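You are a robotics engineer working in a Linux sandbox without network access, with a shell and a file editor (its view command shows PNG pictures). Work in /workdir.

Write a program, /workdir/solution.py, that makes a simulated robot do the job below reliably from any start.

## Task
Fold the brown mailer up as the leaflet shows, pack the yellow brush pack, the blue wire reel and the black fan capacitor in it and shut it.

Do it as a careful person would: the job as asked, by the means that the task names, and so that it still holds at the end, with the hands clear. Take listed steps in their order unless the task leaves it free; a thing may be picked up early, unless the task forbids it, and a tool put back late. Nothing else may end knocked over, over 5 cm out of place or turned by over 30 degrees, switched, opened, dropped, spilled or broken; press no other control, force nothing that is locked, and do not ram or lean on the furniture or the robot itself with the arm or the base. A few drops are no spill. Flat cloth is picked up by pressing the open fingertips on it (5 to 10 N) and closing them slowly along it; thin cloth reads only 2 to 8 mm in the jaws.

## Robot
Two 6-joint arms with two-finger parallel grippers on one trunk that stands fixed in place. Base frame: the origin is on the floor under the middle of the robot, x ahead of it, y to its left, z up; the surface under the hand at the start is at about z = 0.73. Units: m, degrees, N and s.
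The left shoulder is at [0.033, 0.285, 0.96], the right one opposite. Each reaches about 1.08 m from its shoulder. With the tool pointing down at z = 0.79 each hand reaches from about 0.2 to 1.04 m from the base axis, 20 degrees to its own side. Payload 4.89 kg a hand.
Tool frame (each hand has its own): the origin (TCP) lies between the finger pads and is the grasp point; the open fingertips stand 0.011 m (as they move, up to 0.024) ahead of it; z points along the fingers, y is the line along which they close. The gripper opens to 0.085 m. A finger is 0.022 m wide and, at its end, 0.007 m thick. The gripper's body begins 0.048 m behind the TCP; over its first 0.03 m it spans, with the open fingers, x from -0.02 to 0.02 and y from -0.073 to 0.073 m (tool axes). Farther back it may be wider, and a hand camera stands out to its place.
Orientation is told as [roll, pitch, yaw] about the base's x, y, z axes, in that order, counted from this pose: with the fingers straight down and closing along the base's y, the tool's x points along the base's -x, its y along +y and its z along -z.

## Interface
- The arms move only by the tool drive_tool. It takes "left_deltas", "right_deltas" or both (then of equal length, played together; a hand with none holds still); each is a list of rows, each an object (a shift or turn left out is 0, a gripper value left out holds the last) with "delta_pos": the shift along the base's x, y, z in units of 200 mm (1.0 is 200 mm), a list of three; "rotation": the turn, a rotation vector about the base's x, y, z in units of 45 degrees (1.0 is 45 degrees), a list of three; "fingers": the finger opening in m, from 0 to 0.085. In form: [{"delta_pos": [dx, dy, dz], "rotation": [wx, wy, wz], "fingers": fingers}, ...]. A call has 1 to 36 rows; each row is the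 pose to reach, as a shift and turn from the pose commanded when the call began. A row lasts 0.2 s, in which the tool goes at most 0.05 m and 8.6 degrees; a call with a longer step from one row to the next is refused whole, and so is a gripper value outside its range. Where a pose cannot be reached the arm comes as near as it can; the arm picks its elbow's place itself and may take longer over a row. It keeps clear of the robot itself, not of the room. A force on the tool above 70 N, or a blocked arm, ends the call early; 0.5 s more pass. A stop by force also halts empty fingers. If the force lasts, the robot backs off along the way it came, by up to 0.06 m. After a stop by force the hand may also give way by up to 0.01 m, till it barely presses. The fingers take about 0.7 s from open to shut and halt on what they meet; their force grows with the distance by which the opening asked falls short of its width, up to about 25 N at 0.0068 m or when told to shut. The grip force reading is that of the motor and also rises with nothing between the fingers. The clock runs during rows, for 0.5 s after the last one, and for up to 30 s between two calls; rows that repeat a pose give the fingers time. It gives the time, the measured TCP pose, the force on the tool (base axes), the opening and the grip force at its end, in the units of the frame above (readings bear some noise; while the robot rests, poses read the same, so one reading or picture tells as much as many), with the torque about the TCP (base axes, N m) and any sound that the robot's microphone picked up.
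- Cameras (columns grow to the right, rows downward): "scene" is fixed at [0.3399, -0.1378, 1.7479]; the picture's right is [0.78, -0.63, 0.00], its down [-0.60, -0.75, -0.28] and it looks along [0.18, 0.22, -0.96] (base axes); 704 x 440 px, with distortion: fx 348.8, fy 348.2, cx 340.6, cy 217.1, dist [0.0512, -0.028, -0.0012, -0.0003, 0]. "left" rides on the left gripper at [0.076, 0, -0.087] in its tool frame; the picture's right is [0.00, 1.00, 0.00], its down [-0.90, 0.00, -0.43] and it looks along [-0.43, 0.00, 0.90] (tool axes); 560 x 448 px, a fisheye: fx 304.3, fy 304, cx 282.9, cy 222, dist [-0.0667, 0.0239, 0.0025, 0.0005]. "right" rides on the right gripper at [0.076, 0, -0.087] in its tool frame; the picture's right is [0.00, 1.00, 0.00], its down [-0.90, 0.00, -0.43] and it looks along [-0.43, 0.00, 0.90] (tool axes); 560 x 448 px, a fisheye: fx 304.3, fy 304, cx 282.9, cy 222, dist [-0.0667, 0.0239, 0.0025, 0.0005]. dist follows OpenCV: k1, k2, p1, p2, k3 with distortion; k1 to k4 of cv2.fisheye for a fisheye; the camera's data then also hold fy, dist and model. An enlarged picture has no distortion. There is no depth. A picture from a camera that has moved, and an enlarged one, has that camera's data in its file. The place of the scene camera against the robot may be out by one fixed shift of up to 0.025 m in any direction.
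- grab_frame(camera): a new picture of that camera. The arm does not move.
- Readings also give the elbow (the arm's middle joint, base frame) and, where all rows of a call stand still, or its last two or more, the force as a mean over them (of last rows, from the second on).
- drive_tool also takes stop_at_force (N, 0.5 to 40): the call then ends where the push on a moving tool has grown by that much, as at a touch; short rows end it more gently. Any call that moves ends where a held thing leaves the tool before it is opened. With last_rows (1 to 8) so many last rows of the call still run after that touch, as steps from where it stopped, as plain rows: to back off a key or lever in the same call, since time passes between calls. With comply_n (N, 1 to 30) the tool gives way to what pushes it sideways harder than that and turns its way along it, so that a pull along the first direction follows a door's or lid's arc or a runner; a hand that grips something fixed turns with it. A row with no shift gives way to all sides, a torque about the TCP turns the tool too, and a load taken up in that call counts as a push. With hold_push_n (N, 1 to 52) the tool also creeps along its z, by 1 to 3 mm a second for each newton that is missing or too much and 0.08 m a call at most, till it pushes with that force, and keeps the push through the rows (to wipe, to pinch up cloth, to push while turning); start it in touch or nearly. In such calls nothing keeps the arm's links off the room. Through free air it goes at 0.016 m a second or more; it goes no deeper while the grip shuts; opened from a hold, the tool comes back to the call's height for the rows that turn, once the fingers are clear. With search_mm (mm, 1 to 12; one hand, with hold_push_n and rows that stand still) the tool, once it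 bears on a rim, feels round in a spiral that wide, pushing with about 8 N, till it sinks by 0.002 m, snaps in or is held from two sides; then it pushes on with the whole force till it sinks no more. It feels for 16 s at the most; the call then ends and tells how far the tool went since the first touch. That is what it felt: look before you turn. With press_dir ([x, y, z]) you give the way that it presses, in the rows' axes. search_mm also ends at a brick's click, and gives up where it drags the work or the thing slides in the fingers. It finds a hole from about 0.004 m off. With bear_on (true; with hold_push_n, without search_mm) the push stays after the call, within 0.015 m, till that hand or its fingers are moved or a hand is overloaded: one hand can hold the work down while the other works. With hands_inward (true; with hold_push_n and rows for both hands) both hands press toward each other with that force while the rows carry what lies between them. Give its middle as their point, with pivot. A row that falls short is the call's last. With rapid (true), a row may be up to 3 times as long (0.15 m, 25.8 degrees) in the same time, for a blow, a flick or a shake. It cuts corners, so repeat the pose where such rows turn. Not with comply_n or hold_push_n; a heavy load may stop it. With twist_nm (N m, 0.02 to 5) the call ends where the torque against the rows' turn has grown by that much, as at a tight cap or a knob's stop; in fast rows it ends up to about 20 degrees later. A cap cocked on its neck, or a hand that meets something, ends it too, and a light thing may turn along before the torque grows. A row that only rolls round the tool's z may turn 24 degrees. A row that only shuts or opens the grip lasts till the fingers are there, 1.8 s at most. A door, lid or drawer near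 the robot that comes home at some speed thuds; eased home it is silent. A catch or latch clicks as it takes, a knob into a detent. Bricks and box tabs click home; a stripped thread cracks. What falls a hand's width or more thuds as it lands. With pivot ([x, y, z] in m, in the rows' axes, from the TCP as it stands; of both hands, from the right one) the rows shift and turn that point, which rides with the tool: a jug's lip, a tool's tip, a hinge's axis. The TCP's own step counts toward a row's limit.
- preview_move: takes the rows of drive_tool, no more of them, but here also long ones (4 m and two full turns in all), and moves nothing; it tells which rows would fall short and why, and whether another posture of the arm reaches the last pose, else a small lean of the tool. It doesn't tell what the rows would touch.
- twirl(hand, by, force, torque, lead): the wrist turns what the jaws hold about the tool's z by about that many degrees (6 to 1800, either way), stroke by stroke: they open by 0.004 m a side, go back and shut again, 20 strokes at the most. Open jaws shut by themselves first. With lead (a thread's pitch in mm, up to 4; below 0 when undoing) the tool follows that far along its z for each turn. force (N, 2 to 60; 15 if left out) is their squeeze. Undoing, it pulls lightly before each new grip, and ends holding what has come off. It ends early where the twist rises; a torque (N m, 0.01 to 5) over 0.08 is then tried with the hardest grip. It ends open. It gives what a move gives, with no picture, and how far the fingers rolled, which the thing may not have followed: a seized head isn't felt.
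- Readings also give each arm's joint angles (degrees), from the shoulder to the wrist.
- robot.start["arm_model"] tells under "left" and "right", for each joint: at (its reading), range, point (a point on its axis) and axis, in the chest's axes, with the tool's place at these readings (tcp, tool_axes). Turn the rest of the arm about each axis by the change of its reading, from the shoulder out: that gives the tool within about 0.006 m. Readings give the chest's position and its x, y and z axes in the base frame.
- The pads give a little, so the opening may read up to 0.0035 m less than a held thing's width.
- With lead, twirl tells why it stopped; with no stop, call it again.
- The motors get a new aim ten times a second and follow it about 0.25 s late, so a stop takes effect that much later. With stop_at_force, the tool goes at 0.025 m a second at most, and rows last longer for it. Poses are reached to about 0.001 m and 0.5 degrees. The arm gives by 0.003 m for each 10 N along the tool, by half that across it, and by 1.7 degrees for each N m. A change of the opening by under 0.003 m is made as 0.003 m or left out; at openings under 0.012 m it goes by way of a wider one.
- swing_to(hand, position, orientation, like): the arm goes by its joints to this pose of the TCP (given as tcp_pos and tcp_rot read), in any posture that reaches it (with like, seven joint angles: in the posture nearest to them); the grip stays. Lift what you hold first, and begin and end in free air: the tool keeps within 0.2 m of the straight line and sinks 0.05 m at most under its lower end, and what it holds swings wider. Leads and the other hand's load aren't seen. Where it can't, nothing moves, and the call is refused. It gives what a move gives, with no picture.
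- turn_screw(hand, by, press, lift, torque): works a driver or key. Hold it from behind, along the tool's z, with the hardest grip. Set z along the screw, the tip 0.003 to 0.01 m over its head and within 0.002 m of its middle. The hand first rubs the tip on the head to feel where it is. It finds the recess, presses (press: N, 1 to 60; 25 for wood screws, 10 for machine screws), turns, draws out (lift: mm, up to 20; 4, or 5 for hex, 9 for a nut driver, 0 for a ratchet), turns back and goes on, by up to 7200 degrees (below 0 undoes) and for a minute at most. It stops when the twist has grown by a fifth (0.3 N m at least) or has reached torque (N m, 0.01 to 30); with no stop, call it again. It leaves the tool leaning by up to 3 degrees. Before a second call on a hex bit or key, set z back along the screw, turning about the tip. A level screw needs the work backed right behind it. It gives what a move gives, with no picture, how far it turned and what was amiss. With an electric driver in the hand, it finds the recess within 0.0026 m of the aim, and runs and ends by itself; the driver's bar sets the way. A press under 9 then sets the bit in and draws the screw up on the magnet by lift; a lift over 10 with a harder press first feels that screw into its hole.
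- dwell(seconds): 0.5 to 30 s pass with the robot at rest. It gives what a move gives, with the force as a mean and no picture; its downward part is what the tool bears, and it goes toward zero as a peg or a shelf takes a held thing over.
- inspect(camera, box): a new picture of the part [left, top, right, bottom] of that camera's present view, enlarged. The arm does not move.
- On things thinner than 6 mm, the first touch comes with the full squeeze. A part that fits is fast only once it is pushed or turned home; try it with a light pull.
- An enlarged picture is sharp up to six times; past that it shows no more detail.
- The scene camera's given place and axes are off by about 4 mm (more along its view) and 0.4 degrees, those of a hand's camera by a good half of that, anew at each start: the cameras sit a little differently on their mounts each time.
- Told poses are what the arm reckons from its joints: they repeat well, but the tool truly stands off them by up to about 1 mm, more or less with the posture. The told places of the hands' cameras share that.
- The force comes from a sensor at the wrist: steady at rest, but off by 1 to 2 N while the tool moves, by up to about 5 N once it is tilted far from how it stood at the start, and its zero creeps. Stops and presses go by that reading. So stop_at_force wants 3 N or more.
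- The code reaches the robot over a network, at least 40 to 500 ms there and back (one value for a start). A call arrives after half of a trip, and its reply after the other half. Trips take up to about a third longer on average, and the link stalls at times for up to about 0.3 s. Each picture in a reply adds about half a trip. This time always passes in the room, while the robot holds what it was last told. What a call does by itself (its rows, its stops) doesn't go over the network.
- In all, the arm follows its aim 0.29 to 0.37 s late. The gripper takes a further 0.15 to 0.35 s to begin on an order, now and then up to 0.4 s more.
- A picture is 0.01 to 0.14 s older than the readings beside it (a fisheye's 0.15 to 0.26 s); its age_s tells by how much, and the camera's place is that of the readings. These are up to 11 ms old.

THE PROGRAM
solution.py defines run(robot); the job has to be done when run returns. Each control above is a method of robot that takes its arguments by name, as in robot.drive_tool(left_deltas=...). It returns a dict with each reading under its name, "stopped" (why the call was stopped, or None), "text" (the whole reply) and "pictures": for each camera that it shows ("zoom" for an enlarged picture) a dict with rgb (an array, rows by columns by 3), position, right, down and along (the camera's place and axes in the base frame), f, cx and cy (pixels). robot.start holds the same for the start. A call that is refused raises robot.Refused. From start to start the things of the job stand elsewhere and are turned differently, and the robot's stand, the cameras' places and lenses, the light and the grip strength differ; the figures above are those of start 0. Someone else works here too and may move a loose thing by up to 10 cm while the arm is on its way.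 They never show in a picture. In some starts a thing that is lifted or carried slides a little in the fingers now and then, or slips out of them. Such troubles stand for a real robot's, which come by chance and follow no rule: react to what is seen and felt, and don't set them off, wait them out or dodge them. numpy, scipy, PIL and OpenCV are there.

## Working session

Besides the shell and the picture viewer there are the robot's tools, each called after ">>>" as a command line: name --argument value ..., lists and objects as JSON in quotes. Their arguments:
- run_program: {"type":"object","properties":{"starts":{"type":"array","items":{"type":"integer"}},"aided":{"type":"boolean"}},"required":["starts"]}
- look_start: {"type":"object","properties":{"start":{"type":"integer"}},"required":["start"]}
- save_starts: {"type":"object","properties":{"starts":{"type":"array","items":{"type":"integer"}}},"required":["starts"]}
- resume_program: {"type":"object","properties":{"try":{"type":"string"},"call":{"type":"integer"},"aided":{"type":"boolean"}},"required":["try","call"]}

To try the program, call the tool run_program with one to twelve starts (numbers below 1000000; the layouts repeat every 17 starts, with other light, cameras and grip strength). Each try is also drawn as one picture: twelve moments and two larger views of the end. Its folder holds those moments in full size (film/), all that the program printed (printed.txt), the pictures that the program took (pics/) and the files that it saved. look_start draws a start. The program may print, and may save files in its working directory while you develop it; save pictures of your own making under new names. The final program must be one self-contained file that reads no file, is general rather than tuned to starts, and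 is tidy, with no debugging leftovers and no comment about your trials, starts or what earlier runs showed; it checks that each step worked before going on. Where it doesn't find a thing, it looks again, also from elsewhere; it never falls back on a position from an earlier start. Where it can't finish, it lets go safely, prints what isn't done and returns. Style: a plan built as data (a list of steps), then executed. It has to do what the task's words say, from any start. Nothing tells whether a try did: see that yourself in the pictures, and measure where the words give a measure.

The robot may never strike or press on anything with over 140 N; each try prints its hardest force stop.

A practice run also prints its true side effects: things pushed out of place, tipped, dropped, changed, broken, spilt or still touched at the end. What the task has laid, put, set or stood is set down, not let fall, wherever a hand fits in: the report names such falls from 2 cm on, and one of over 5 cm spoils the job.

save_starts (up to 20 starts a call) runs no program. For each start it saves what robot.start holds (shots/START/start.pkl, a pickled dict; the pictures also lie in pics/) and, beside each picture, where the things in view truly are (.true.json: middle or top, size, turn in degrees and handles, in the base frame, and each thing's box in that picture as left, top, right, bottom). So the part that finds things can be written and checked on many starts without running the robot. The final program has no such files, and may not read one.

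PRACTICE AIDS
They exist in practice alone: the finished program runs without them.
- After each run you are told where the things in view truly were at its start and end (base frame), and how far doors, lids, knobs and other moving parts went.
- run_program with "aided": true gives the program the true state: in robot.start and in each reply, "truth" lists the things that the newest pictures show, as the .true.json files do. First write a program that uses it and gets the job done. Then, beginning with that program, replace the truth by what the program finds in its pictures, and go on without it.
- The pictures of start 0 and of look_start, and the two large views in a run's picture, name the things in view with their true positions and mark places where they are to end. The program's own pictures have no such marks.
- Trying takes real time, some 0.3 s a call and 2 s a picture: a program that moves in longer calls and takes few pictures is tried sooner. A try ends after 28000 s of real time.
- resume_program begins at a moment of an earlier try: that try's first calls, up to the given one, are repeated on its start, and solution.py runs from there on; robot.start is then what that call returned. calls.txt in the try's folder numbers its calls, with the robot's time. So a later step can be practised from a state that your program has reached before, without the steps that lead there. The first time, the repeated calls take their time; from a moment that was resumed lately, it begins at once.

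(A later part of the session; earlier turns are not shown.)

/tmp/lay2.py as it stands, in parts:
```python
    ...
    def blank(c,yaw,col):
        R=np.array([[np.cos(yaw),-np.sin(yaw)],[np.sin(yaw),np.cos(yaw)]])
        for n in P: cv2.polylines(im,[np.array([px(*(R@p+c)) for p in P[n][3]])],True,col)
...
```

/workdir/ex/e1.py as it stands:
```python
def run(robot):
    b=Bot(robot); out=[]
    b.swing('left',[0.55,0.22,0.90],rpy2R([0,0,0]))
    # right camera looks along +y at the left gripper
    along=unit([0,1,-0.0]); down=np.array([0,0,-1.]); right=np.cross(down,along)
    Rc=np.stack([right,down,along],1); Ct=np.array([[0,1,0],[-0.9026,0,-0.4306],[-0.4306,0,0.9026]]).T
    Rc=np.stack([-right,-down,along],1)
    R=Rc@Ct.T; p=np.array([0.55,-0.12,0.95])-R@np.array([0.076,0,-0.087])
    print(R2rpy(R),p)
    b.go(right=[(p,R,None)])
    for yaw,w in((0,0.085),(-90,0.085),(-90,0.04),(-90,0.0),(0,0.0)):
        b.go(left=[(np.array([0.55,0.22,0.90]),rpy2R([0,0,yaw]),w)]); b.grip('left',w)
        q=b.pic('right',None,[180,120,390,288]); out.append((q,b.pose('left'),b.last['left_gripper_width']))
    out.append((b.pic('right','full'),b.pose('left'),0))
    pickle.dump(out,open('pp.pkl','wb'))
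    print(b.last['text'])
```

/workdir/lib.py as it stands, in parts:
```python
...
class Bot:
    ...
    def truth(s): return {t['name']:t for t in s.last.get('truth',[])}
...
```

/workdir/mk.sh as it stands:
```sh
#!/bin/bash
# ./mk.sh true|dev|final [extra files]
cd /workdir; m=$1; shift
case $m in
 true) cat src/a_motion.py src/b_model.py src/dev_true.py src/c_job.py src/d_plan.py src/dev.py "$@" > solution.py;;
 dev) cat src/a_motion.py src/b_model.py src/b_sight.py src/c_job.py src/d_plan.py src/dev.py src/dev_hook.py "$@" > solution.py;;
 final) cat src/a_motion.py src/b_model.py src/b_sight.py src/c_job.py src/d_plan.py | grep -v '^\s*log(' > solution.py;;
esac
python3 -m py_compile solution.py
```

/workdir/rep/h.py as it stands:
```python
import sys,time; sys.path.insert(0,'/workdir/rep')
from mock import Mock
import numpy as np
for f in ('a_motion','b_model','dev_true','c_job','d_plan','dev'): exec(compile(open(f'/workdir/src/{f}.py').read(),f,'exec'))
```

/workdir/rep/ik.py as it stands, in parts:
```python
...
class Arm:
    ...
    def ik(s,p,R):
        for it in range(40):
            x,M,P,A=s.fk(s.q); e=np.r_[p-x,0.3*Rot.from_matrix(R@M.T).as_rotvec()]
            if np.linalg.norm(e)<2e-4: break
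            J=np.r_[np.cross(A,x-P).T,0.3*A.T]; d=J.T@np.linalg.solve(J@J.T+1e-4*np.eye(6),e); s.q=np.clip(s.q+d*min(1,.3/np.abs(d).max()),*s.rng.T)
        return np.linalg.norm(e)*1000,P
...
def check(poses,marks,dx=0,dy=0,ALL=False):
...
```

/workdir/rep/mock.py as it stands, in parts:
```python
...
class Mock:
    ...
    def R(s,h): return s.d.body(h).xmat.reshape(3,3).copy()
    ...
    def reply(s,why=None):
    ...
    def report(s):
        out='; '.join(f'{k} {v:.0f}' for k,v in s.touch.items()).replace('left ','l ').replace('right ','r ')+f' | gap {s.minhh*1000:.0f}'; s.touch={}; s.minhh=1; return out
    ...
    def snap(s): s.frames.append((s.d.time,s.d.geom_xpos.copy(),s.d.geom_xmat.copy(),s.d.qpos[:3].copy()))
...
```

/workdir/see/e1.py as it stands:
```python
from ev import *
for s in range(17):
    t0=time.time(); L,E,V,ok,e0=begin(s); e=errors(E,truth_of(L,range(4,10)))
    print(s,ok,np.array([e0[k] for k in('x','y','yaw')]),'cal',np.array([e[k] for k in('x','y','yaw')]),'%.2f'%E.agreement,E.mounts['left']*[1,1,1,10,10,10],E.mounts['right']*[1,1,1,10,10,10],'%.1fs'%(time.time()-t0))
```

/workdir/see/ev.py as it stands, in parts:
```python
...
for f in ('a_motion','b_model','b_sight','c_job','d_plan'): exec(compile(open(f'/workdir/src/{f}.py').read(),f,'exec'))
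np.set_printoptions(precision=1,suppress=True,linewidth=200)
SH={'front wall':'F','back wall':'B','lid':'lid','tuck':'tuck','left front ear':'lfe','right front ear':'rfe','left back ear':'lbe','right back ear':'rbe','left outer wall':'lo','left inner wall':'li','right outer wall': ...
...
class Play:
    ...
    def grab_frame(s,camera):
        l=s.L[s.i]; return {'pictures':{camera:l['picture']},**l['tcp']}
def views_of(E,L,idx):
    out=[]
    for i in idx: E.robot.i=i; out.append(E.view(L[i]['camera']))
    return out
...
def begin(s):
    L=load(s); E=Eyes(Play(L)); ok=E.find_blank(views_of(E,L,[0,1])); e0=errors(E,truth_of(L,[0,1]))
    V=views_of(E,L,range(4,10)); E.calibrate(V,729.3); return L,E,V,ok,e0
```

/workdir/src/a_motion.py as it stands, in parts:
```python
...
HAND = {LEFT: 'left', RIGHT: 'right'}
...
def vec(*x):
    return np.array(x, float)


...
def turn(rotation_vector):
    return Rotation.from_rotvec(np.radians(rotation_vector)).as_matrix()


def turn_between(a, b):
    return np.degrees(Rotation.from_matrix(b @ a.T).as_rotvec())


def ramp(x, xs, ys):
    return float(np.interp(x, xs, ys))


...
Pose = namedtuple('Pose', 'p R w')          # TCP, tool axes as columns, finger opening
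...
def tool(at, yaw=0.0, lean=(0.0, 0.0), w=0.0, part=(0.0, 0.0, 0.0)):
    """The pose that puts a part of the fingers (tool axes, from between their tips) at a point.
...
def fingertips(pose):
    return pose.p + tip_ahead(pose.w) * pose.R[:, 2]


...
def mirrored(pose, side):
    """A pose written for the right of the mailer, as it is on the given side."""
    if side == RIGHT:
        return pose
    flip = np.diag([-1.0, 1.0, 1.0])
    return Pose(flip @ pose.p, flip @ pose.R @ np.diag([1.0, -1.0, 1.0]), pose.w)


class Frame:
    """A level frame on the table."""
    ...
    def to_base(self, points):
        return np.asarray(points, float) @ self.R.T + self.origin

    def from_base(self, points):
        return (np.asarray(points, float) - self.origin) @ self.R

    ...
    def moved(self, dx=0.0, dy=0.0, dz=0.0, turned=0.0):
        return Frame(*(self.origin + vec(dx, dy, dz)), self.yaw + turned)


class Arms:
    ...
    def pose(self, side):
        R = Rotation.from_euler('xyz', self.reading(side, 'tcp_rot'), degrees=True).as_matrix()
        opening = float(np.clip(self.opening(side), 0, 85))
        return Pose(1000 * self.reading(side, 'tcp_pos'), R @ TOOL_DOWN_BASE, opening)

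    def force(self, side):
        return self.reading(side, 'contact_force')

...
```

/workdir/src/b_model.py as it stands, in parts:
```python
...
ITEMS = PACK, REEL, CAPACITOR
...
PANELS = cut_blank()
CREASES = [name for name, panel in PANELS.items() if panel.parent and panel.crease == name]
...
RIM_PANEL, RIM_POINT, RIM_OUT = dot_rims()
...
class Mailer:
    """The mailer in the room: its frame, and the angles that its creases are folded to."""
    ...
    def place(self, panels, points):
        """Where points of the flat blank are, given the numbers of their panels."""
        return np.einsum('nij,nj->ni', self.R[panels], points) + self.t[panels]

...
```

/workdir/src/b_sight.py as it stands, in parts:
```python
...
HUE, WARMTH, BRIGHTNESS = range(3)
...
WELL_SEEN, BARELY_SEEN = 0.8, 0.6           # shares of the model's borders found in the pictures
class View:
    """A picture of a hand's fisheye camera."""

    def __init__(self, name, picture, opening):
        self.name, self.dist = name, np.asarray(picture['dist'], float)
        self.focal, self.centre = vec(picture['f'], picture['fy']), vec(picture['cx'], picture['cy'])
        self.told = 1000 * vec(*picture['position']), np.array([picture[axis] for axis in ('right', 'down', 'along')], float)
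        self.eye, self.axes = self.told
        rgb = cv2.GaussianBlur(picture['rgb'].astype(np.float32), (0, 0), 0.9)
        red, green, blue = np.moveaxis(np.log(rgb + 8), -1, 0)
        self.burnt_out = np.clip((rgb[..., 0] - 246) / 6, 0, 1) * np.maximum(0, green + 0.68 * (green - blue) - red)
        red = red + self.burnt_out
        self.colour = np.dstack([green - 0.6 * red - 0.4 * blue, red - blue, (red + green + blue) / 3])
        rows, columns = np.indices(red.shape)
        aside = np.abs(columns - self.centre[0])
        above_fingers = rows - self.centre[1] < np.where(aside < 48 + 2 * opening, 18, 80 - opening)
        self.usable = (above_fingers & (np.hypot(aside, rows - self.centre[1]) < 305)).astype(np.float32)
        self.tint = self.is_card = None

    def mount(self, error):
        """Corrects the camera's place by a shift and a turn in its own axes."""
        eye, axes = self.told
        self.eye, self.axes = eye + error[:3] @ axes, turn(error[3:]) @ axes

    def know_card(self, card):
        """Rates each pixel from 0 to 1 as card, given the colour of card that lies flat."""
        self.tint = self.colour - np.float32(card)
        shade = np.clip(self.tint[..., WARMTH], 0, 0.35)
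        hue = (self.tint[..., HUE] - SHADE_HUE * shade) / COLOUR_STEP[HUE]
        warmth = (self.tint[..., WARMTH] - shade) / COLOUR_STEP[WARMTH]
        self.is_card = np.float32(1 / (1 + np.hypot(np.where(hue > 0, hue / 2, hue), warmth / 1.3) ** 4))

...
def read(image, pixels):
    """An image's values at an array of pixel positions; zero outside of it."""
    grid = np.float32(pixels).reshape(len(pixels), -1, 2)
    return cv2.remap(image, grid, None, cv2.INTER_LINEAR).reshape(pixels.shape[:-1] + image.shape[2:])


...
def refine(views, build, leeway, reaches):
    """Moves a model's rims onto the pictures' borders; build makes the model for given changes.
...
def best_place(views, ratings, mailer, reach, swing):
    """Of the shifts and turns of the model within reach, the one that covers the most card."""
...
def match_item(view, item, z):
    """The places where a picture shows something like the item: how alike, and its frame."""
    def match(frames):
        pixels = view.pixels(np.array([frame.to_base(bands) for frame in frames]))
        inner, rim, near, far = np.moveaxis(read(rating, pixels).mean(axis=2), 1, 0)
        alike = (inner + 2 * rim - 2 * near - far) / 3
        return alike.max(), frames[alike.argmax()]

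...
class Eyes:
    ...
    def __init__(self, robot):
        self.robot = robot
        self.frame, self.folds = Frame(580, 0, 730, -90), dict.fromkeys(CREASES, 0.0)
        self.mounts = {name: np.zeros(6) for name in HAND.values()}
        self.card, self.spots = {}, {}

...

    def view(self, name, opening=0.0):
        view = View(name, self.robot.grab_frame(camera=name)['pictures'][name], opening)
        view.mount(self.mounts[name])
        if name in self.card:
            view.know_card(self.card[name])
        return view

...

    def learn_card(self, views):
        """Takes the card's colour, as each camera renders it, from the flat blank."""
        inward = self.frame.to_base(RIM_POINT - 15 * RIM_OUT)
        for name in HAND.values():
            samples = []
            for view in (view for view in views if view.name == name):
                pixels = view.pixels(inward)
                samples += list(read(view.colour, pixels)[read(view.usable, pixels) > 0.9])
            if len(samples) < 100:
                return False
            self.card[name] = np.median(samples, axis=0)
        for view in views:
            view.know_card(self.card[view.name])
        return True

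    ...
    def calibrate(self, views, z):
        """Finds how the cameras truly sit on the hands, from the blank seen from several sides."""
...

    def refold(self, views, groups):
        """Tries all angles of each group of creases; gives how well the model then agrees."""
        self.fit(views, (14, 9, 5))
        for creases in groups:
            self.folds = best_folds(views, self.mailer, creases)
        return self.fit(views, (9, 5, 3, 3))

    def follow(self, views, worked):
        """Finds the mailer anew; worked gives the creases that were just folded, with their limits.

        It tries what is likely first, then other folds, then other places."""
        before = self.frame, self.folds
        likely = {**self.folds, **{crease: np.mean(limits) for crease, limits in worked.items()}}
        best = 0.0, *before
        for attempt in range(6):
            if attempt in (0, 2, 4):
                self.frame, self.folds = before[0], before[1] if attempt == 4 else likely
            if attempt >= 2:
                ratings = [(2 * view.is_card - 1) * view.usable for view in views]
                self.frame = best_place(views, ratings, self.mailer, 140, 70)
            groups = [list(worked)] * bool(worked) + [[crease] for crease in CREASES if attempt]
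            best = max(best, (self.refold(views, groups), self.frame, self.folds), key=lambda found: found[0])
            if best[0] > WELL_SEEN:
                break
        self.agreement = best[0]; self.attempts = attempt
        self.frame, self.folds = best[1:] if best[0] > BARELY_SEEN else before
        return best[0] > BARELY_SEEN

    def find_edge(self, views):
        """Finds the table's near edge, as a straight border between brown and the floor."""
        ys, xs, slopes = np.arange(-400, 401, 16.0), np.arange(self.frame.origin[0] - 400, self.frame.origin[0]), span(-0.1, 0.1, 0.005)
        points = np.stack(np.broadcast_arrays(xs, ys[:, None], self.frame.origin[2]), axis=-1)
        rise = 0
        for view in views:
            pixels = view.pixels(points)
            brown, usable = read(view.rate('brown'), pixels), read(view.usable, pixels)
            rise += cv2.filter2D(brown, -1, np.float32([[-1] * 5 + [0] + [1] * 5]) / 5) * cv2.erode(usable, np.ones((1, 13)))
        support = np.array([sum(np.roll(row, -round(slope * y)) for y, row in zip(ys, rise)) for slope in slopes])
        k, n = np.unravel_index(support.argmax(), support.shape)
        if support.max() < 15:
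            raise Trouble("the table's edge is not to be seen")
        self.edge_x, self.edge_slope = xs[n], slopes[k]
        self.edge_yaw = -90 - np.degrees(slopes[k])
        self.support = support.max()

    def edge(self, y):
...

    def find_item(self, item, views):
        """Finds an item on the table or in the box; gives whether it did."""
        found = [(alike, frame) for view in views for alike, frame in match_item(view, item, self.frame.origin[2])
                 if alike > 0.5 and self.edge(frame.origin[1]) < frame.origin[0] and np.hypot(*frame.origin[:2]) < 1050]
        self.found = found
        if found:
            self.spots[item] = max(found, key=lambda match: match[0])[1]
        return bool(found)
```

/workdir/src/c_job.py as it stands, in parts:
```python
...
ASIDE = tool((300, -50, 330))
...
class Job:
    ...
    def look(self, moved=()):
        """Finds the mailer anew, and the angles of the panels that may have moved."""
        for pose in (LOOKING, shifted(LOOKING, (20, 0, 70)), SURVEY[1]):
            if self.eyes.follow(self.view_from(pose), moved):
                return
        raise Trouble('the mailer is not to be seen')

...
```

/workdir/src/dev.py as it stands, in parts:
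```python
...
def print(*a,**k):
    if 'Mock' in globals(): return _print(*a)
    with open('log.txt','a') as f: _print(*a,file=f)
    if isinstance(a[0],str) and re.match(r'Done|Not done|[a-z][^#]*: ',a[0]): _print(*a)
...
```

```bash
cd /workdir/rep && cat > t14.py <<'E'
from h import *
import ik
def P(pose,f): return {HAND[h]:(lambda q:(q.p/1000,q.R))(f.place(mirrored(pose,h))) for h in HAND}
def path(a,b,n=8):
    return [Pose(a.p+(b.p-a.p)*k/n,turn(turn_between(a.R,b.R)*k/n)@a.R,0) for k in range(n+1)]
for name,L in [('old',tool((125,-60,385),60,(23,-13))),('a',tool((125,-110,375),60,(23,-20))),('b',tool((130,-110,350),70,(25,-22))),('c',tool((130,-115,340),80,(25,-24)))]:
    cam=L.p+L.R@vec(76,0,-87); look=L.R@vec(-.43,0,.9); print(name,'cam',cam,'looks at',cam-look*(cam[2]-60)/look[2])
    for x,y,yaw in ((425,0,-90),(425,90,-90),(640,0,-90),(474,119,-140),(700,-85,-31),(530,81,-31)):
        f=Frame(x,y,729.4,yaw); ps=[P(q,f) for q in path(ASIDE,L)]
        print(' ',x,y,yaw,end=' '); ik.check(ps,[('go',len(ps)-1),('at',len(ps))][0:0]+[('at',len(ps))],ALL=True)
E
python3 t14.py
```

```text
old cam [ 227.2 -118.6  451.3] looks at [-206.9  129.7   60. ]
  425 0 -90
at               arms 347 | l err0 elb 118..120 j5 71..90 j6 -44..-3 step26 body374 z497 | r err0 elb 118..120 j5 71..90 j6 -44..-3 step47 body374 z497
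  425 90 -90
at               arms 347 | l err0 elb 120..122 j5 66..90 j6 -65..-20 step30 body374 z497 | r err0 elb 114..116 j5 76..90 j6 -29..13 step40 body374 z497
  640 0 -90
at               arms 347 | l err0 elb 93..99 j5 69..90 j6 -50..-2 step11 body488 z497 | r err0 elb 93..99 j5 69..90 j6 -50..-2 step16 body488 z497
  474 119 -140
at               arms 347 | l err0 elb 81..90 j5 67..90 j6 -121..-56 step65 body545 z497 | r err0 elb 98..110 j5 90..109 j6 43..100 step93 body345 z497
  700 -85 -31
at               arms 347 | l err0 elb 80..95 j5 90..106 j6 35..92 step83 body411 z497 | r err405 elb 2..27 j5 68..90 j6 -123..-59 step87 body653 z197
  530 81 -31
at               arms 347 | l err0 elb 114..121 j5 90..105 j6 32..82 step73 body350 z497 | r err0 elb 47..65 j5 65..90 j6 -107..-46 step52 body609 z497
a cam [ 225.8 -178.4  433.5] looks at [-221.7  138.3   60. ]
  425 0 -90
at               arms 346 | l err0 elb 118..129 j5 75..90 j6 -39..-3 step26 body345 z497 | r err0 elb 118..129 j5 75..90 j6 -39..-3 step47 body345 z497
  425 90 -90
at               arms 346 | l err0 elb 120..130 j5 64..90 j6 -68..-20 step30 body345 z497 | r err0 elb 114..123 j5 83..90 j6 -23..13 step40 body345 z497
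  640 0 -90
at               arms 346 | l err0 elb 93..112 j5 71..90 j6 -47..-2 step11 body448 z497 | r err0 elb 93..112 j5 71..90 j6 -47..-2 step16 body448 z497
  474 119 -140
at               arms 346 | l err0 elb 81..100 j5 63..90 j6 -130..-56 step65 body502 z497 | r err0 elb 93..110 j5 90..117 j6 51..100 step93 body334 z497
  700 -85 -31
at               arms 339 | l err0 elb 76..95 j5 90..115 j6 42..92 step83 body409 z497 | r err405 elb 2..50 j5 63..90 j6 -129..-59 step87 body653 z197
  530 81 -31
at               arms 346 | l err0 elb 111..121 j5 90..115 j6 43..82 step73 body343 z497 | r err0 elb 47..81 j5 60..90 j6 -113..-46 step52 body572 z497
b cam [ 238.8 -168.9  404.5] looks at [-230.9  109.5   60. ]
  425 0 -90
at               arms 363 | l err0 elb 118..135 j5 72..90 j6 -51..-3 step26 body320 z490 | r err0 elb 118..135 j5 72..90 j6 -51..-3 step47 body320 z490
  425 90 -90
at               arms 363 | l err0 elb 120..134 j5 60..90 j6 -84..-20 step30 body320 z490 | r err0 elb 114..129 j5 82..90 j6 -33..13 step40 body320 z490
  640 0 -90
at               arms 363 | l err0 elb 93..118 j5 69..90 j6 -58..-2 step11 body427 z490 | r err0 elb 93..118 j5 69..90 j6 -58..-2 step16 body427 z490
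  474 119 -140
at               arms 359 | l err0 elb 81..103 j5 61..90 j6 -143..-56 step65 body488 z490 | r err0 elb 97..110 j5 90..120 j6 42..100 step93 body304 z490
  700 -85 -31
at               arms 347 | l err0 elb 81..95 j5 90..118 j6 32..92 step83 body386 z490 | r err405 elb 2..53 j5 60..90 j6 -141..-59 step87 body653 z197
  530 81 -31
at               arms 363 | l err0 elb 115..121 j5 90..118 j6 34..82 step73 body314 z490 | r err0 elb 47..85 j5 57..90 j6 -125..-46 step52 body556 z490
c cam [ 242.6 -164.5  396. ] looks at [-224.6   76.5   60. ]
  425 0 -90
at               arms 362 | l err0 elb 118..138 j5 73..90 j6 -59..-3 step26 body314 z478 | r err0 elb 118..138 j5 73..90 j6 -59..-3 step47 body314 z478
  425 90 -90
at               arms 362 | l err0 elb 120..137 j5 59..90 j6 -95..-20 step30 body314 z478 | r err0 elb 114..132 j5 84..91 j6 -42..13 step40 body314 z478
  640 0 -90
at               arms 362 | l err0 elb 93..121 j5 69..90 j6 -67..-2 step11 body407 z478 | r err0 elb 93..121 j5 69..90 j6 -67..-2 step16 body407 z478
  474 119 -140
at               arms 355 | l err0 elb 81..106 j5 59..90 j6 -154..-56 step65 body475 z478 | r err0 elb 97..110 j5 90..122 j6 33..100 step93 body296 z478
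  700 -85 -31
at               arms 348 | l err0 elb 81..95 j5 90..120 j6 23..92 step83 body378 z478 | r err405 elb 2..57 j5 59..90 j6 -152..-59 step87 body653 z197
  530 81 -31
at               arms 362 | l err0 elb 115..121 j5 90..121 j6 26..82 step73 body305 z478 | r err0 elb 47..88 j5 56..90 j6 -136..-46 step52 body544 z478
```

```bash
cd /workdir && ls runs | tr '\n' ' '; ls runs/029*/pics | head -40; python3 -c "
import cv2,numpy as np,glob
a=cv2.imread('start0/pics/000_left.png'); fs=sorted(glob.glob('runs/029*/pics/*_right.png'))
print(len(fs))
ims=[a]+[cv2.imread(f) for f in fs[:5]]
while len(ims)<6: ims.append(a*0)
cv2.imwrite('m1.png',np.vstack([np.hstack(ims[:3]),np.hstack(ims[3:])]))"
```

```text
002_start9 003_start9 004_start4 005_start4 006_start4 007_start4 008_start4 009_start4 010_start4 011_start4 012_start4 013_start4 014_start4 015_start4 016_start4 017_start4 018_start4 019_start21 019_start4 020_start1 020_start4 021_start4 022_start1 022_start4 023_start1 023_start4 024_start4 025_start4 026_start4 027_start4 028_start4 029_start4 030_start0 030_start11 030_start14 030_start15 030_start16 030_start2 030_start3 030_start6 030_start7 030_start9 031_start1 031_start10 031_start12 031_start13 031_start4 031_start5 031_start8 173_zoom.json
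173_zoom.png
174_scene.json
174_scene.png
182_scene.json
182_scene.png
194_scene.json
194_scene.png
195_scene.json
195_scene.png
207_scene.json
207_scene.png
209_scene.json
209_scene.png
218_scene.json
218_scene.png
219_scene.json
219_scene.png
220_scene.json
220_scene.png
221_zoom.json
221_zoom.png
243_scene.json
243_scene.png
257_scene.json
257_scene.png
258_scene.json
258_scene.png
259_zoom.json
259_zoom.png
279_scene.json
279_scene.png
280_scene.json
280_scene.png
281_zoom.json
281_zoom.png
0
```

View /workdir/m1.png

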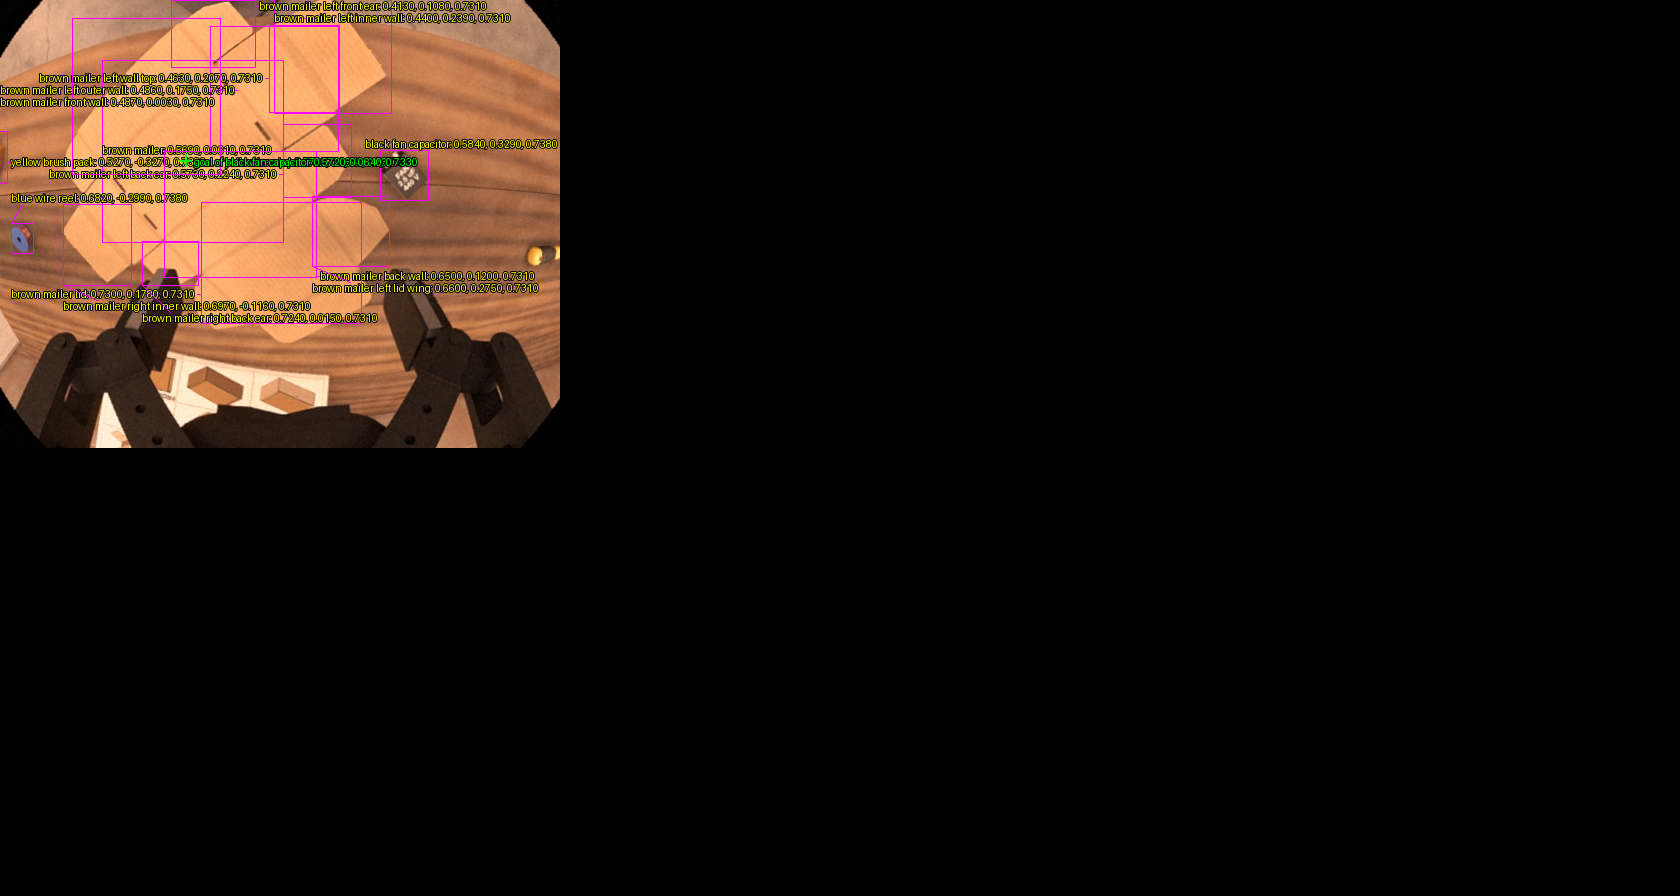

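```bash
cd /workdir && mkdir -p old/v2 && cp src/*.py old/v2/ && python3 - <<'E'
import re
def sub(path,a,b):
    s=open(path).read(); assert s.count(a)==1,(path,a[:60],s.count(a)); open(path,'w').write(s.replace(a,b))
def between(path,a,b,new):
    s=open(path).read(); i=s.index(a); j=s.index(b,i); open(path,'w').write(s[:i]+new+s[j:])
S='src/b_sight.py'
sub(S,'''    """A picture of a hand's fisheye camera."""

    def __init__(self, name, picture, opening):''','''    """A picture of a hand's fisheye camera, taken with the fingers shut."""

    def __init__(self, name, picture):''')
sub(S,"np.where(aside < 48 + 2 * opening, 18, 80 - opening)","np.where(aside < 48, 18, 80)")
sub(S,'''    def view(self, name, opening=0.0):
        view = View(name, self.robot.grab_frame(camera=name)['pictures'][name], opening)''','''    def view(self, name):
        view = View(name, self.robot.grab_frame(camera=name)['pictures'][name])''')
between(S,"    def learn_card(self, views):","    def refold(",'''    def learn_card(self, views, frame):
        """Takes the card's colour, as each camera renders it, from the flat blank."""
        inward = frame.to_base(RIM_POINT - 15 * RIM_OUT)
        for name in HAND.values():
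            samples = []
            for view in (view for view in views if view.name == name):
                pixels = view.pixels(inward)
                samples += list(read(view.colour, pixels)[read(view.usable, pixels) > 0.9])
            if len(samples) < 100:
                return False
            self.card[name] = np.median(samples, axis=0)
        for view in views:
            view.know_card(self.card[view.name])
        return True

    def find_blank(self, views):
        """Finds the flat blank, and from it how the cameras truly sit on the hands."""
        def build(changes):
            for view in views:
                view.mount(changes[3:9] if view.name == 'left' else changes[9:])
            return Mailer(frame.moved(*changes[:2], turned=changes[2]), {})

        frame = best_place(views, [view.guess_card() for view in views], Mailer(self.frame, {}), 260, 180)
        frame = Frame(*frame.origin, nearest_turn(frame.yaw))
        if not self.learn_card(views, frame):
            return False
        changes, agreement = refine(views, build, vec(20, 20, 8, *[2.5, 2.5, 2.5, 0.3, 0.3, 0.3] * 2), (14, 9, 5, 3, 3))
        log(self, 'blank', agreement)
        if agreement < BARELY_SEEN:
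            return False
        self.frame, self.folds = build(changes).frame, dict.fromkeys(CREASES, 0.0)
        self.mounts = {'left': changes[3:9], 'right': changes[9:]}
        return True

''')
sub(S,'''    def know_card(self, card):''','''    def guess_card(self):
        """Rates each pixel from -1 to 1 as card, which is less red than the wood that it lies on."""
        hue, warmth = self.colour[..., HUE], self.colour[..., WARMTH]
        brown = (warmth > np.quantile(warmth[self.usable > 0], 0.85) - 0.2) & (self.usable > 0)
        wood, card = np.quantile(hue[brown], (0.15, 0.85))
        return np.float32(np.where(brown, np.clip(2 * (hue - wood) / (card - wood) - 1, -1, 1), -self.usable))

    def know_card(self, card):''')
sub(S,"        self.agreement = best[0]; self.attempts = attempt\n","        log(self, 'follow', best[0], attempt)\n")
sub(S,"        self.support = support.max()\n","")
between(S,"    def find_item(self, item, views):","        return bool(found)",'''    def find_item(self, item, views):
        """Finds an item on the table or in the box; gives whether it did."""
        def merit(match):
            alike, frame = match
            votes = sum(other - 0.4 for other, spot in found if np.linalg.norm(spot.origin - frame.origin) < 20)
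            strayed = np.linalg.norm(frame.origin - self.spots.get(item, frame).origin)
            return alike + votes - min(0.3, strayed / 600)

        found = [(alike, frame) for view in views for alike, frame in match_item(view, item, self.frame.origin[2])
                 if alike > 0.5 and self.edge(frame.origin[1]) < frame.origin[0] and np.hypot(*frame.origin[:2]) < 1050]
        if found:
            self.spots[item] = max(found, key=merit)[1]
        log(self, 'item', item, found)
''')
A='src/a_motion.py'
sub(A,'''def ramp(x, xs, ys):''','''def nearest_turn(yaw):
    """The same yaw, within half a turn of that of a mailer which faces the robot."""
    return (yaw - FACING + 180) % 360 - 180 + FACING


def ramp(x, xs, ys):''')
sub(A,"LOST = ","FACING = -90.0              # the yaw of the mailer's frame when its front wall faces the robot\nLOST = ")
sub(S,"Frame(580, 0, 730, -90)","Frame(580, 0, 730, FACING)")
sub(S,"self.edge_yaw = -90 - np","self.edge_yaw = FACING - np")
E
cat > src/dev.py <<'E'

np.set_printoptions(precision=1, suppress=True, linewidth=200)
SH={'front wall':'F','back wall':'B','lid':'lid','tuck':'tuck','left front ear':'lfe','right front ear':'rfe','left back ear':'lbe','right back ear':'rbe','left outer wall':'lo','left wall top':'lt','left inner wall':'li','right outer wall':'ro','right wall top':'rt','right inner wall':'ri','left wing':'lw','right wing':'rw'}
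TRUE_NAME={n:'brown mailer '+n.replace('wing','lid wing').replace('tuck','tuck flap') for n in PANELS}
DEV={'last':{},'heard':0,'looks':[],'truth':[]}
_print=print
def print(*a,**k):
    if 'Mock' in globals(): return _print(*a)
    with open('log.txt','a') as f: _print(*a,file=f)
    if isinstance(a[0],str) and re.match(r'Done|Not done|[a-z][^#]*: ',a[0]): _print(*a)
class Tap:
    """keeps the newest truth and all texts"""
    def __init__(s,r): s.r=r; s.start=r.start; s.Refused=r.Refused; s.text=''; s.truth={}; s.ever={}; s.n=0; s.clock=0; s.prev=None
    def __getattr__(s,k):
        f=getattr(s.r,k)
        def g(**a):
            o=f(**a); s.text+=o['text']+'\n'; s.n+=1; s.clock=o.get('clock',s.clock)
            if k!='grab_frame' or s.prev!='grab_frame': s.truth={}
            s.prev=k
            s.truth.update({t['name']:t for t in o.get('truth') or []}); s.ever.update(s.truth)
            if k=='grab_frame' and type(s.r).__name__!='Mock':
                p=dict(o['pictures'][a['camera']]); p['png']=cv2.imencode('.png',p.pop('rgb'))[1]
                DEV['looks'].append({'camera':a['camera'],'picture':p,'truth':o.get('truth'),'call':s.n,'clock':s.clock,'tcp':{}})
            return o
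        return g
def errors(E,t):
    m=t.get('brown mailer'); e={}
    if m: e['x'],e['y']=E.frame.origin[:2]-1000*np.array(m['centre'][:2]); e['yaw']=(E.frame.yaw-m['yaw']+180)%360-180
    for c in CREASES:
        if TRUE_NAME[c] in t:
            v=t[TRUE_NAME[c]]['now']
            if 'inner' in c:
                k=TRUE_NAME[c].replace('inner wall','wall top')
                if k not in t: continue
                v=(v+t[k]['now'])/2
            e[SH[c]]=E.folds[c]-v
    return e
def log(job,tag='',*more):
    if isinstance(job,Eyes):
        if tag=='item':
            it,found=more; t=getattr(job.robot,'truth',{}).get(it.name) or getattr(job.robot,'ever',{}).get(it.name); s=''
            if t and found: s=f"err {(job.spots[it].origin-1000*np.array(t['centre']))[:2]} {0 if it.round else (job.spots[it].yaw-t['yaw']+90)%180-90:.0f}"
            print(f"      ~{it.colour} {s}",' '.join(f'{a:.2f}@{f.origin[0]:.0f},{f.origin[1]:.0f}' for a,f in found),flush=True)
            if DEV['looks']: DEV['looks'][-1].setdefault('items',[]).append(it.name)
        else: DEV['seen']=' '.join(f'{x:.2f}' if isinstance(x,float) else str(x) for x in more)
        return
    arms=job.arms
    if tag=='job':
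        arms.robot=job.eyes.robot=Tap(arms.robot); return
    tap=arms.robot; t=tap.truth; m=t.get('brown mailer',{})
    now={v:round(t[TRUE_NAME[k]]['now']) for k,v in SH.items() if TRUE_NAME[k] in t}
    s=' '.join(f'{k}={v}' for k,v in now.items() if abs(v-DEV['last'].get(k,0))>1); DEV['last'].update({k:v for k,v in now.items() if abs(v-DEV['last'].get(k,0))>1})
    F=' '.join(f"{'LR'[h>0]}{np.round(job.frame.R.T@arms.force(h)).astype(int)}" for h in HAND if np.linalg.norm(arms.force(h))>2.5).replace('  ',' ').replace('[ ','[')
    e=[f"{'LR'[h>0]}err{job.frame.R.T@(arms.pose(h).p-arms.aim[h].p)}" for h in HAND if np.linalg.norm(arms.pose(h).p-arms.aim[h].p)>2+0.5*np.linalg.norm(arms.force(h))]
    pos=f"{' '.join(str(int(round(x*1000))) for x in m['centre'][:2])} {m.get('yaw'):.0f}" if m else ''
    it=''
    if tag.startswith(('PACK','SHUT')) and m:
        f=Frame(m['centre'][0]*1000,m['centre'][1]*1000,729.4,m['yaw']); it='; '.join(f"{i.name.split()[-1]} {f.from_base(1000*np.array(t[i.name]['centre'])).round()} {t[i.name]['yaw']-m['yaw']:.0f} t{t[i.name]['tilt']}" for i in ITEMS if i.name in t)
    print(f"{arms.reply['clock']:.0f} #{tap.n} {tag}: {s} | {pos} {F} {it}",*e,flush=True)
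    if 'seen' in DEV:
        print('      ~',DEV.pop('seen'),' '.join(f'{k}{v:+.1f}' for k,v in errors(job.eyes,t).items() if abs(v)>(1.4 if k in ('x','y','yaw') else 3.5)) if t else f"{job.frame.origin[:2]} {job.frame.yaw:.1f} "+' '.join(f'{SH[c]}{v:.0f}' for c,v in job.eyes.folds.items() if abs(v)>2))
        if DEV['looks']: DEV['looks'][-1]['state']=(*job.frame.origin,job.frame.yaw),dict(job.eyes.folds)
    extra={l.strip()[:150] for l in tap.text.replace('clock:','\nclock:').split('\n') if l.strip() and not l.startswith(('left_','right_','clock','chest','right joints','left joints','picture','left:','right:'))}
    extra={re.sub(r'; the commanded.*','',x) for x in extra}
    if extra: print('    !',' / '.join(extra)[:400])
    tap.text=''
    if type(tap.r).__name__=='Mock': print('      ',tap.r.report()); tap.r.snap(); tap.r.marks.append((tag,len(tap.r.poses)))
    if tag.isupper() and DEV['looks']:
        import pickle; DEV['looks'][-1]['tag']=tag
        pickle.dump(DEV['looks'],open('looks.pkl','wb'))
def where(J,h):
    p=J.arms.pose(h); return f'tip{J.frame.from_base(fingertips(p))} w{p.w:.1f}'
E
cat > src/dev_true.py <<'E'
class Eyes:
    def __init__(s,robot):
        s.robot=robot; s.frame=Frame(580,0,730,-90); s.folds=dict.fromkeys(CREASES,0.0); s.spots={}; s.edge_yaw=-90; s.xe=None
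    def view(s,name): return {t['name']:t for t in s.robot.grab_frame(camera=name)['truth']}
    def edge(s,y): return s.xe
    def follow(s,views,moved):
        t={}
        for v in views: t.update(v)
        m=t['brown mailer']
        s.frame=Frame(m['centre'][0]*1000,m['centre'][1]*1000,s.frame.origin[2],nearest_turn(m['yaw']))
        s.folds.update({n:t[TRUE_NAME[n]]['now'] for n in CREASES})
        for n in CREASES:
            if 'inner' in n: s.folds[n]=(s.folds[n]+t[TRUE_NAME[n].replace('inner wall','wall top')]['now'])/2
        return True
    def find_blank(s,views):
        s.xe=s.robot.r.xe; return s.follow(views,{})
    def find_edge(s,views): pass
    def find_item(s,item,views):
        for v in views:
            if item.name in v:
                m=v[item.name]; s.spots[item]=Frame(m['centre'][0]*1000,m['centre'][1]*1000,s.frame.origin[2],m['yaw']); return True
        return False
E
sed -i 's# src/dev_hook.py##' mk.sh
cd see && python3 - <<'E'
s=open('ev.py').read()
s=s.replace("np.set_printoptions","def log(E,tag,*m):\n    if tag=='blank': E.agreement=m[0]\n    if tag=='follow': E.agreement,E.attempts=m\n    if tag=='item': E.found=m[1]\nnp.set_printoptions",1)
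s=s.replace("V=views_of(E,L,range(4,10)); E.calibrate(V,729.3); return","V=views_of(E,L,range(4,10)); E.frame=Frame(*E.frame.origin[:2],729.3,E.frame.yaw); E.a0=E.agreement; ok=(ok,E.find_blank(V)); return")
open('ev.py','w').write(s)
E
sed -i "s/'%.2f'%E.agreement/'%.2f %.2f'%(E.a0,E.agreement)/" e1.py; python3 e1.py
```

```text
0 (True, True) [-3.1 -1.1 -0.1] cal [-0.3 -0.2 -0.3] 0.96 0.96 [-0.4 -1.3  5.4 -0.9  0.1 -1. ] [-0.6 -0.6  6.1 -0.6  1.9 -1.6] 4.2s
1 (True, True) [-0.2  0.2 -0.2] cal [-0.1 -0.3 -0.3] 0.97 0.98 [-0.1  0.7  0.9  1.7 -0.1 -1.9] [-0.  -1.2  1.3 -0.2 -0.3 -0.3] 4.0s
2 (True, True) [-0.5  0.5  0.3] cal [-0.4  0.2  0.1] 0.95 0.93 [ 0.9 -2.9  5.5 -2.4 -0.8 -0.6] [ 3.2  1.6 -2.6  1.1  1.  -1.5] 3.7s
3 (True, True) [ 0.7 -3.2  0.3] cal [0.8 0.1 0.3] 0.88 0.91 [ 0.5 -0.6 -2.6 -1.7  0.4 -1.2] [ 0.  -0.   3.8  0.7  0.5  0.7] 3.7s
4 (True, True) [-1.9  0.9  0.2] cal [0.3 0.5 0.2] 0.97 0.97 [ 1.8  0.1  2.2  0.3 -0.5  1.5] [-0.1 -0.8  3.2 -0.7 -0.3 -1. ] 3.9s
5 (True, True) [-1.1  1.9  0.1] cal [ 0.6  0.8 -0.1] 1.00 0.99 [ 1.8  1.2  2.1  0.4 -1.3 -3. ] [-0.5  1.1 -1.9  2.   0.5 -0.9] 3.8s
6 (True, True) [-1.3 -1.6  0.3] cal [-0.2 -0.5  0.2] 0.91 0.92 [-2.  -1.3  2.1 -1.9 -3.2  0.6] [ 1.2 -0.1  3.  -0.4  1.7 -2.6] 3.9s
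7 (True, True) [-1.9 -0.6  0.1] cal [0.4 0.8 0.2] 0.97 0.97 [ 1.9 -1.7  3.9  0.1 -0.2 -0.1] [ 2.5  1.3  4.1  0.5 -0.7 -0.1] 3.7s
8 (True, True) [-3.1  1.3  0.4] cal [0.4 1.  0.3] 0.98 0.98 [ 2.1 -1.6  4.2  3.3  0.9 -1.9] [-0.2  1.2  2.   2.4  0.2  1.9] 3.9s
9 (True, True) [ 0.  -1.2 -0.2] cal [ 0.5  0.6 -0.2] 0.98 0.98 [-1.6 -0.3  1.5  0.5 -1.3 -1.3] [-0.2  0.1  3.6  0.3 -1.7 -2.1] 4.0s
10 (True, True) [ 1.2  1.5 -0. ] cal [-0.2  0.4  0.2] 0.93 0.94 [ 0.7 -2.4  0.7  1.2 -2.4  0.8] [ 2.1 -1.9 -1.5 -1.  -0.6  2.5] 4.0s
11 (True, True) [-1.6  0.1  0.2] cal [-0.4  0.6  0.2] 0.95 0.93 [ 3.1  0.9  1.4 -0.1 -3.  -0.1] [ 3.8  0.   2.9 -1.6 -0.6 -0.5] 4.0s
12 (True, True) [ 0.2 -2.5  0.1] cal [-1.4  0.6  0.1] 0.96 0.97 [-0.6 -0.6 -2.   2.1 -1.1  0.3] [ 3.9  1.   3.5 -1.   1.  -1.7] 4.1s
13 (True, True) [-1.   1.7 -0.4] cal [-0.5  1.  -0.3] 0.97 0.95 [ 1.3 -0.1  4.9  1.7  0.8 -1.5] [ 1.8 -0.6  0.9  2.3 -1.1  2.4] 4.2s
14 (True, True) [ 0.7 -1.3  0.4] cal [ 1.  -0.6  0.4] 0.99 0.98 [-1.5 -0.9  0.6 -1.8  1.7  1.7] [-1.2 -1.6  4.   0.4  1.4 -1.9] 4.1s
15 (True, True) [ 2.1 -1.9 -0. ] cal [-0.1 -0.4 -0.1] 0.91 0.93 [-0.7 -0.2 -0.5 -0.8 -0.3  1.6] [ 0.5  1.7 -0.1  0.8  0.3 -4.3] 4.1s
16 (True, True) [ 0.1 -2.  -0.2] cal [-0.1  0.3  0. ] 0.99 0.98 [ 3.4  2.4 -2.4 -0.9 -1.   1.8] [ 1.6 -1.9  2.4 -0.1 -2.5  1.2] 4.1s
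```

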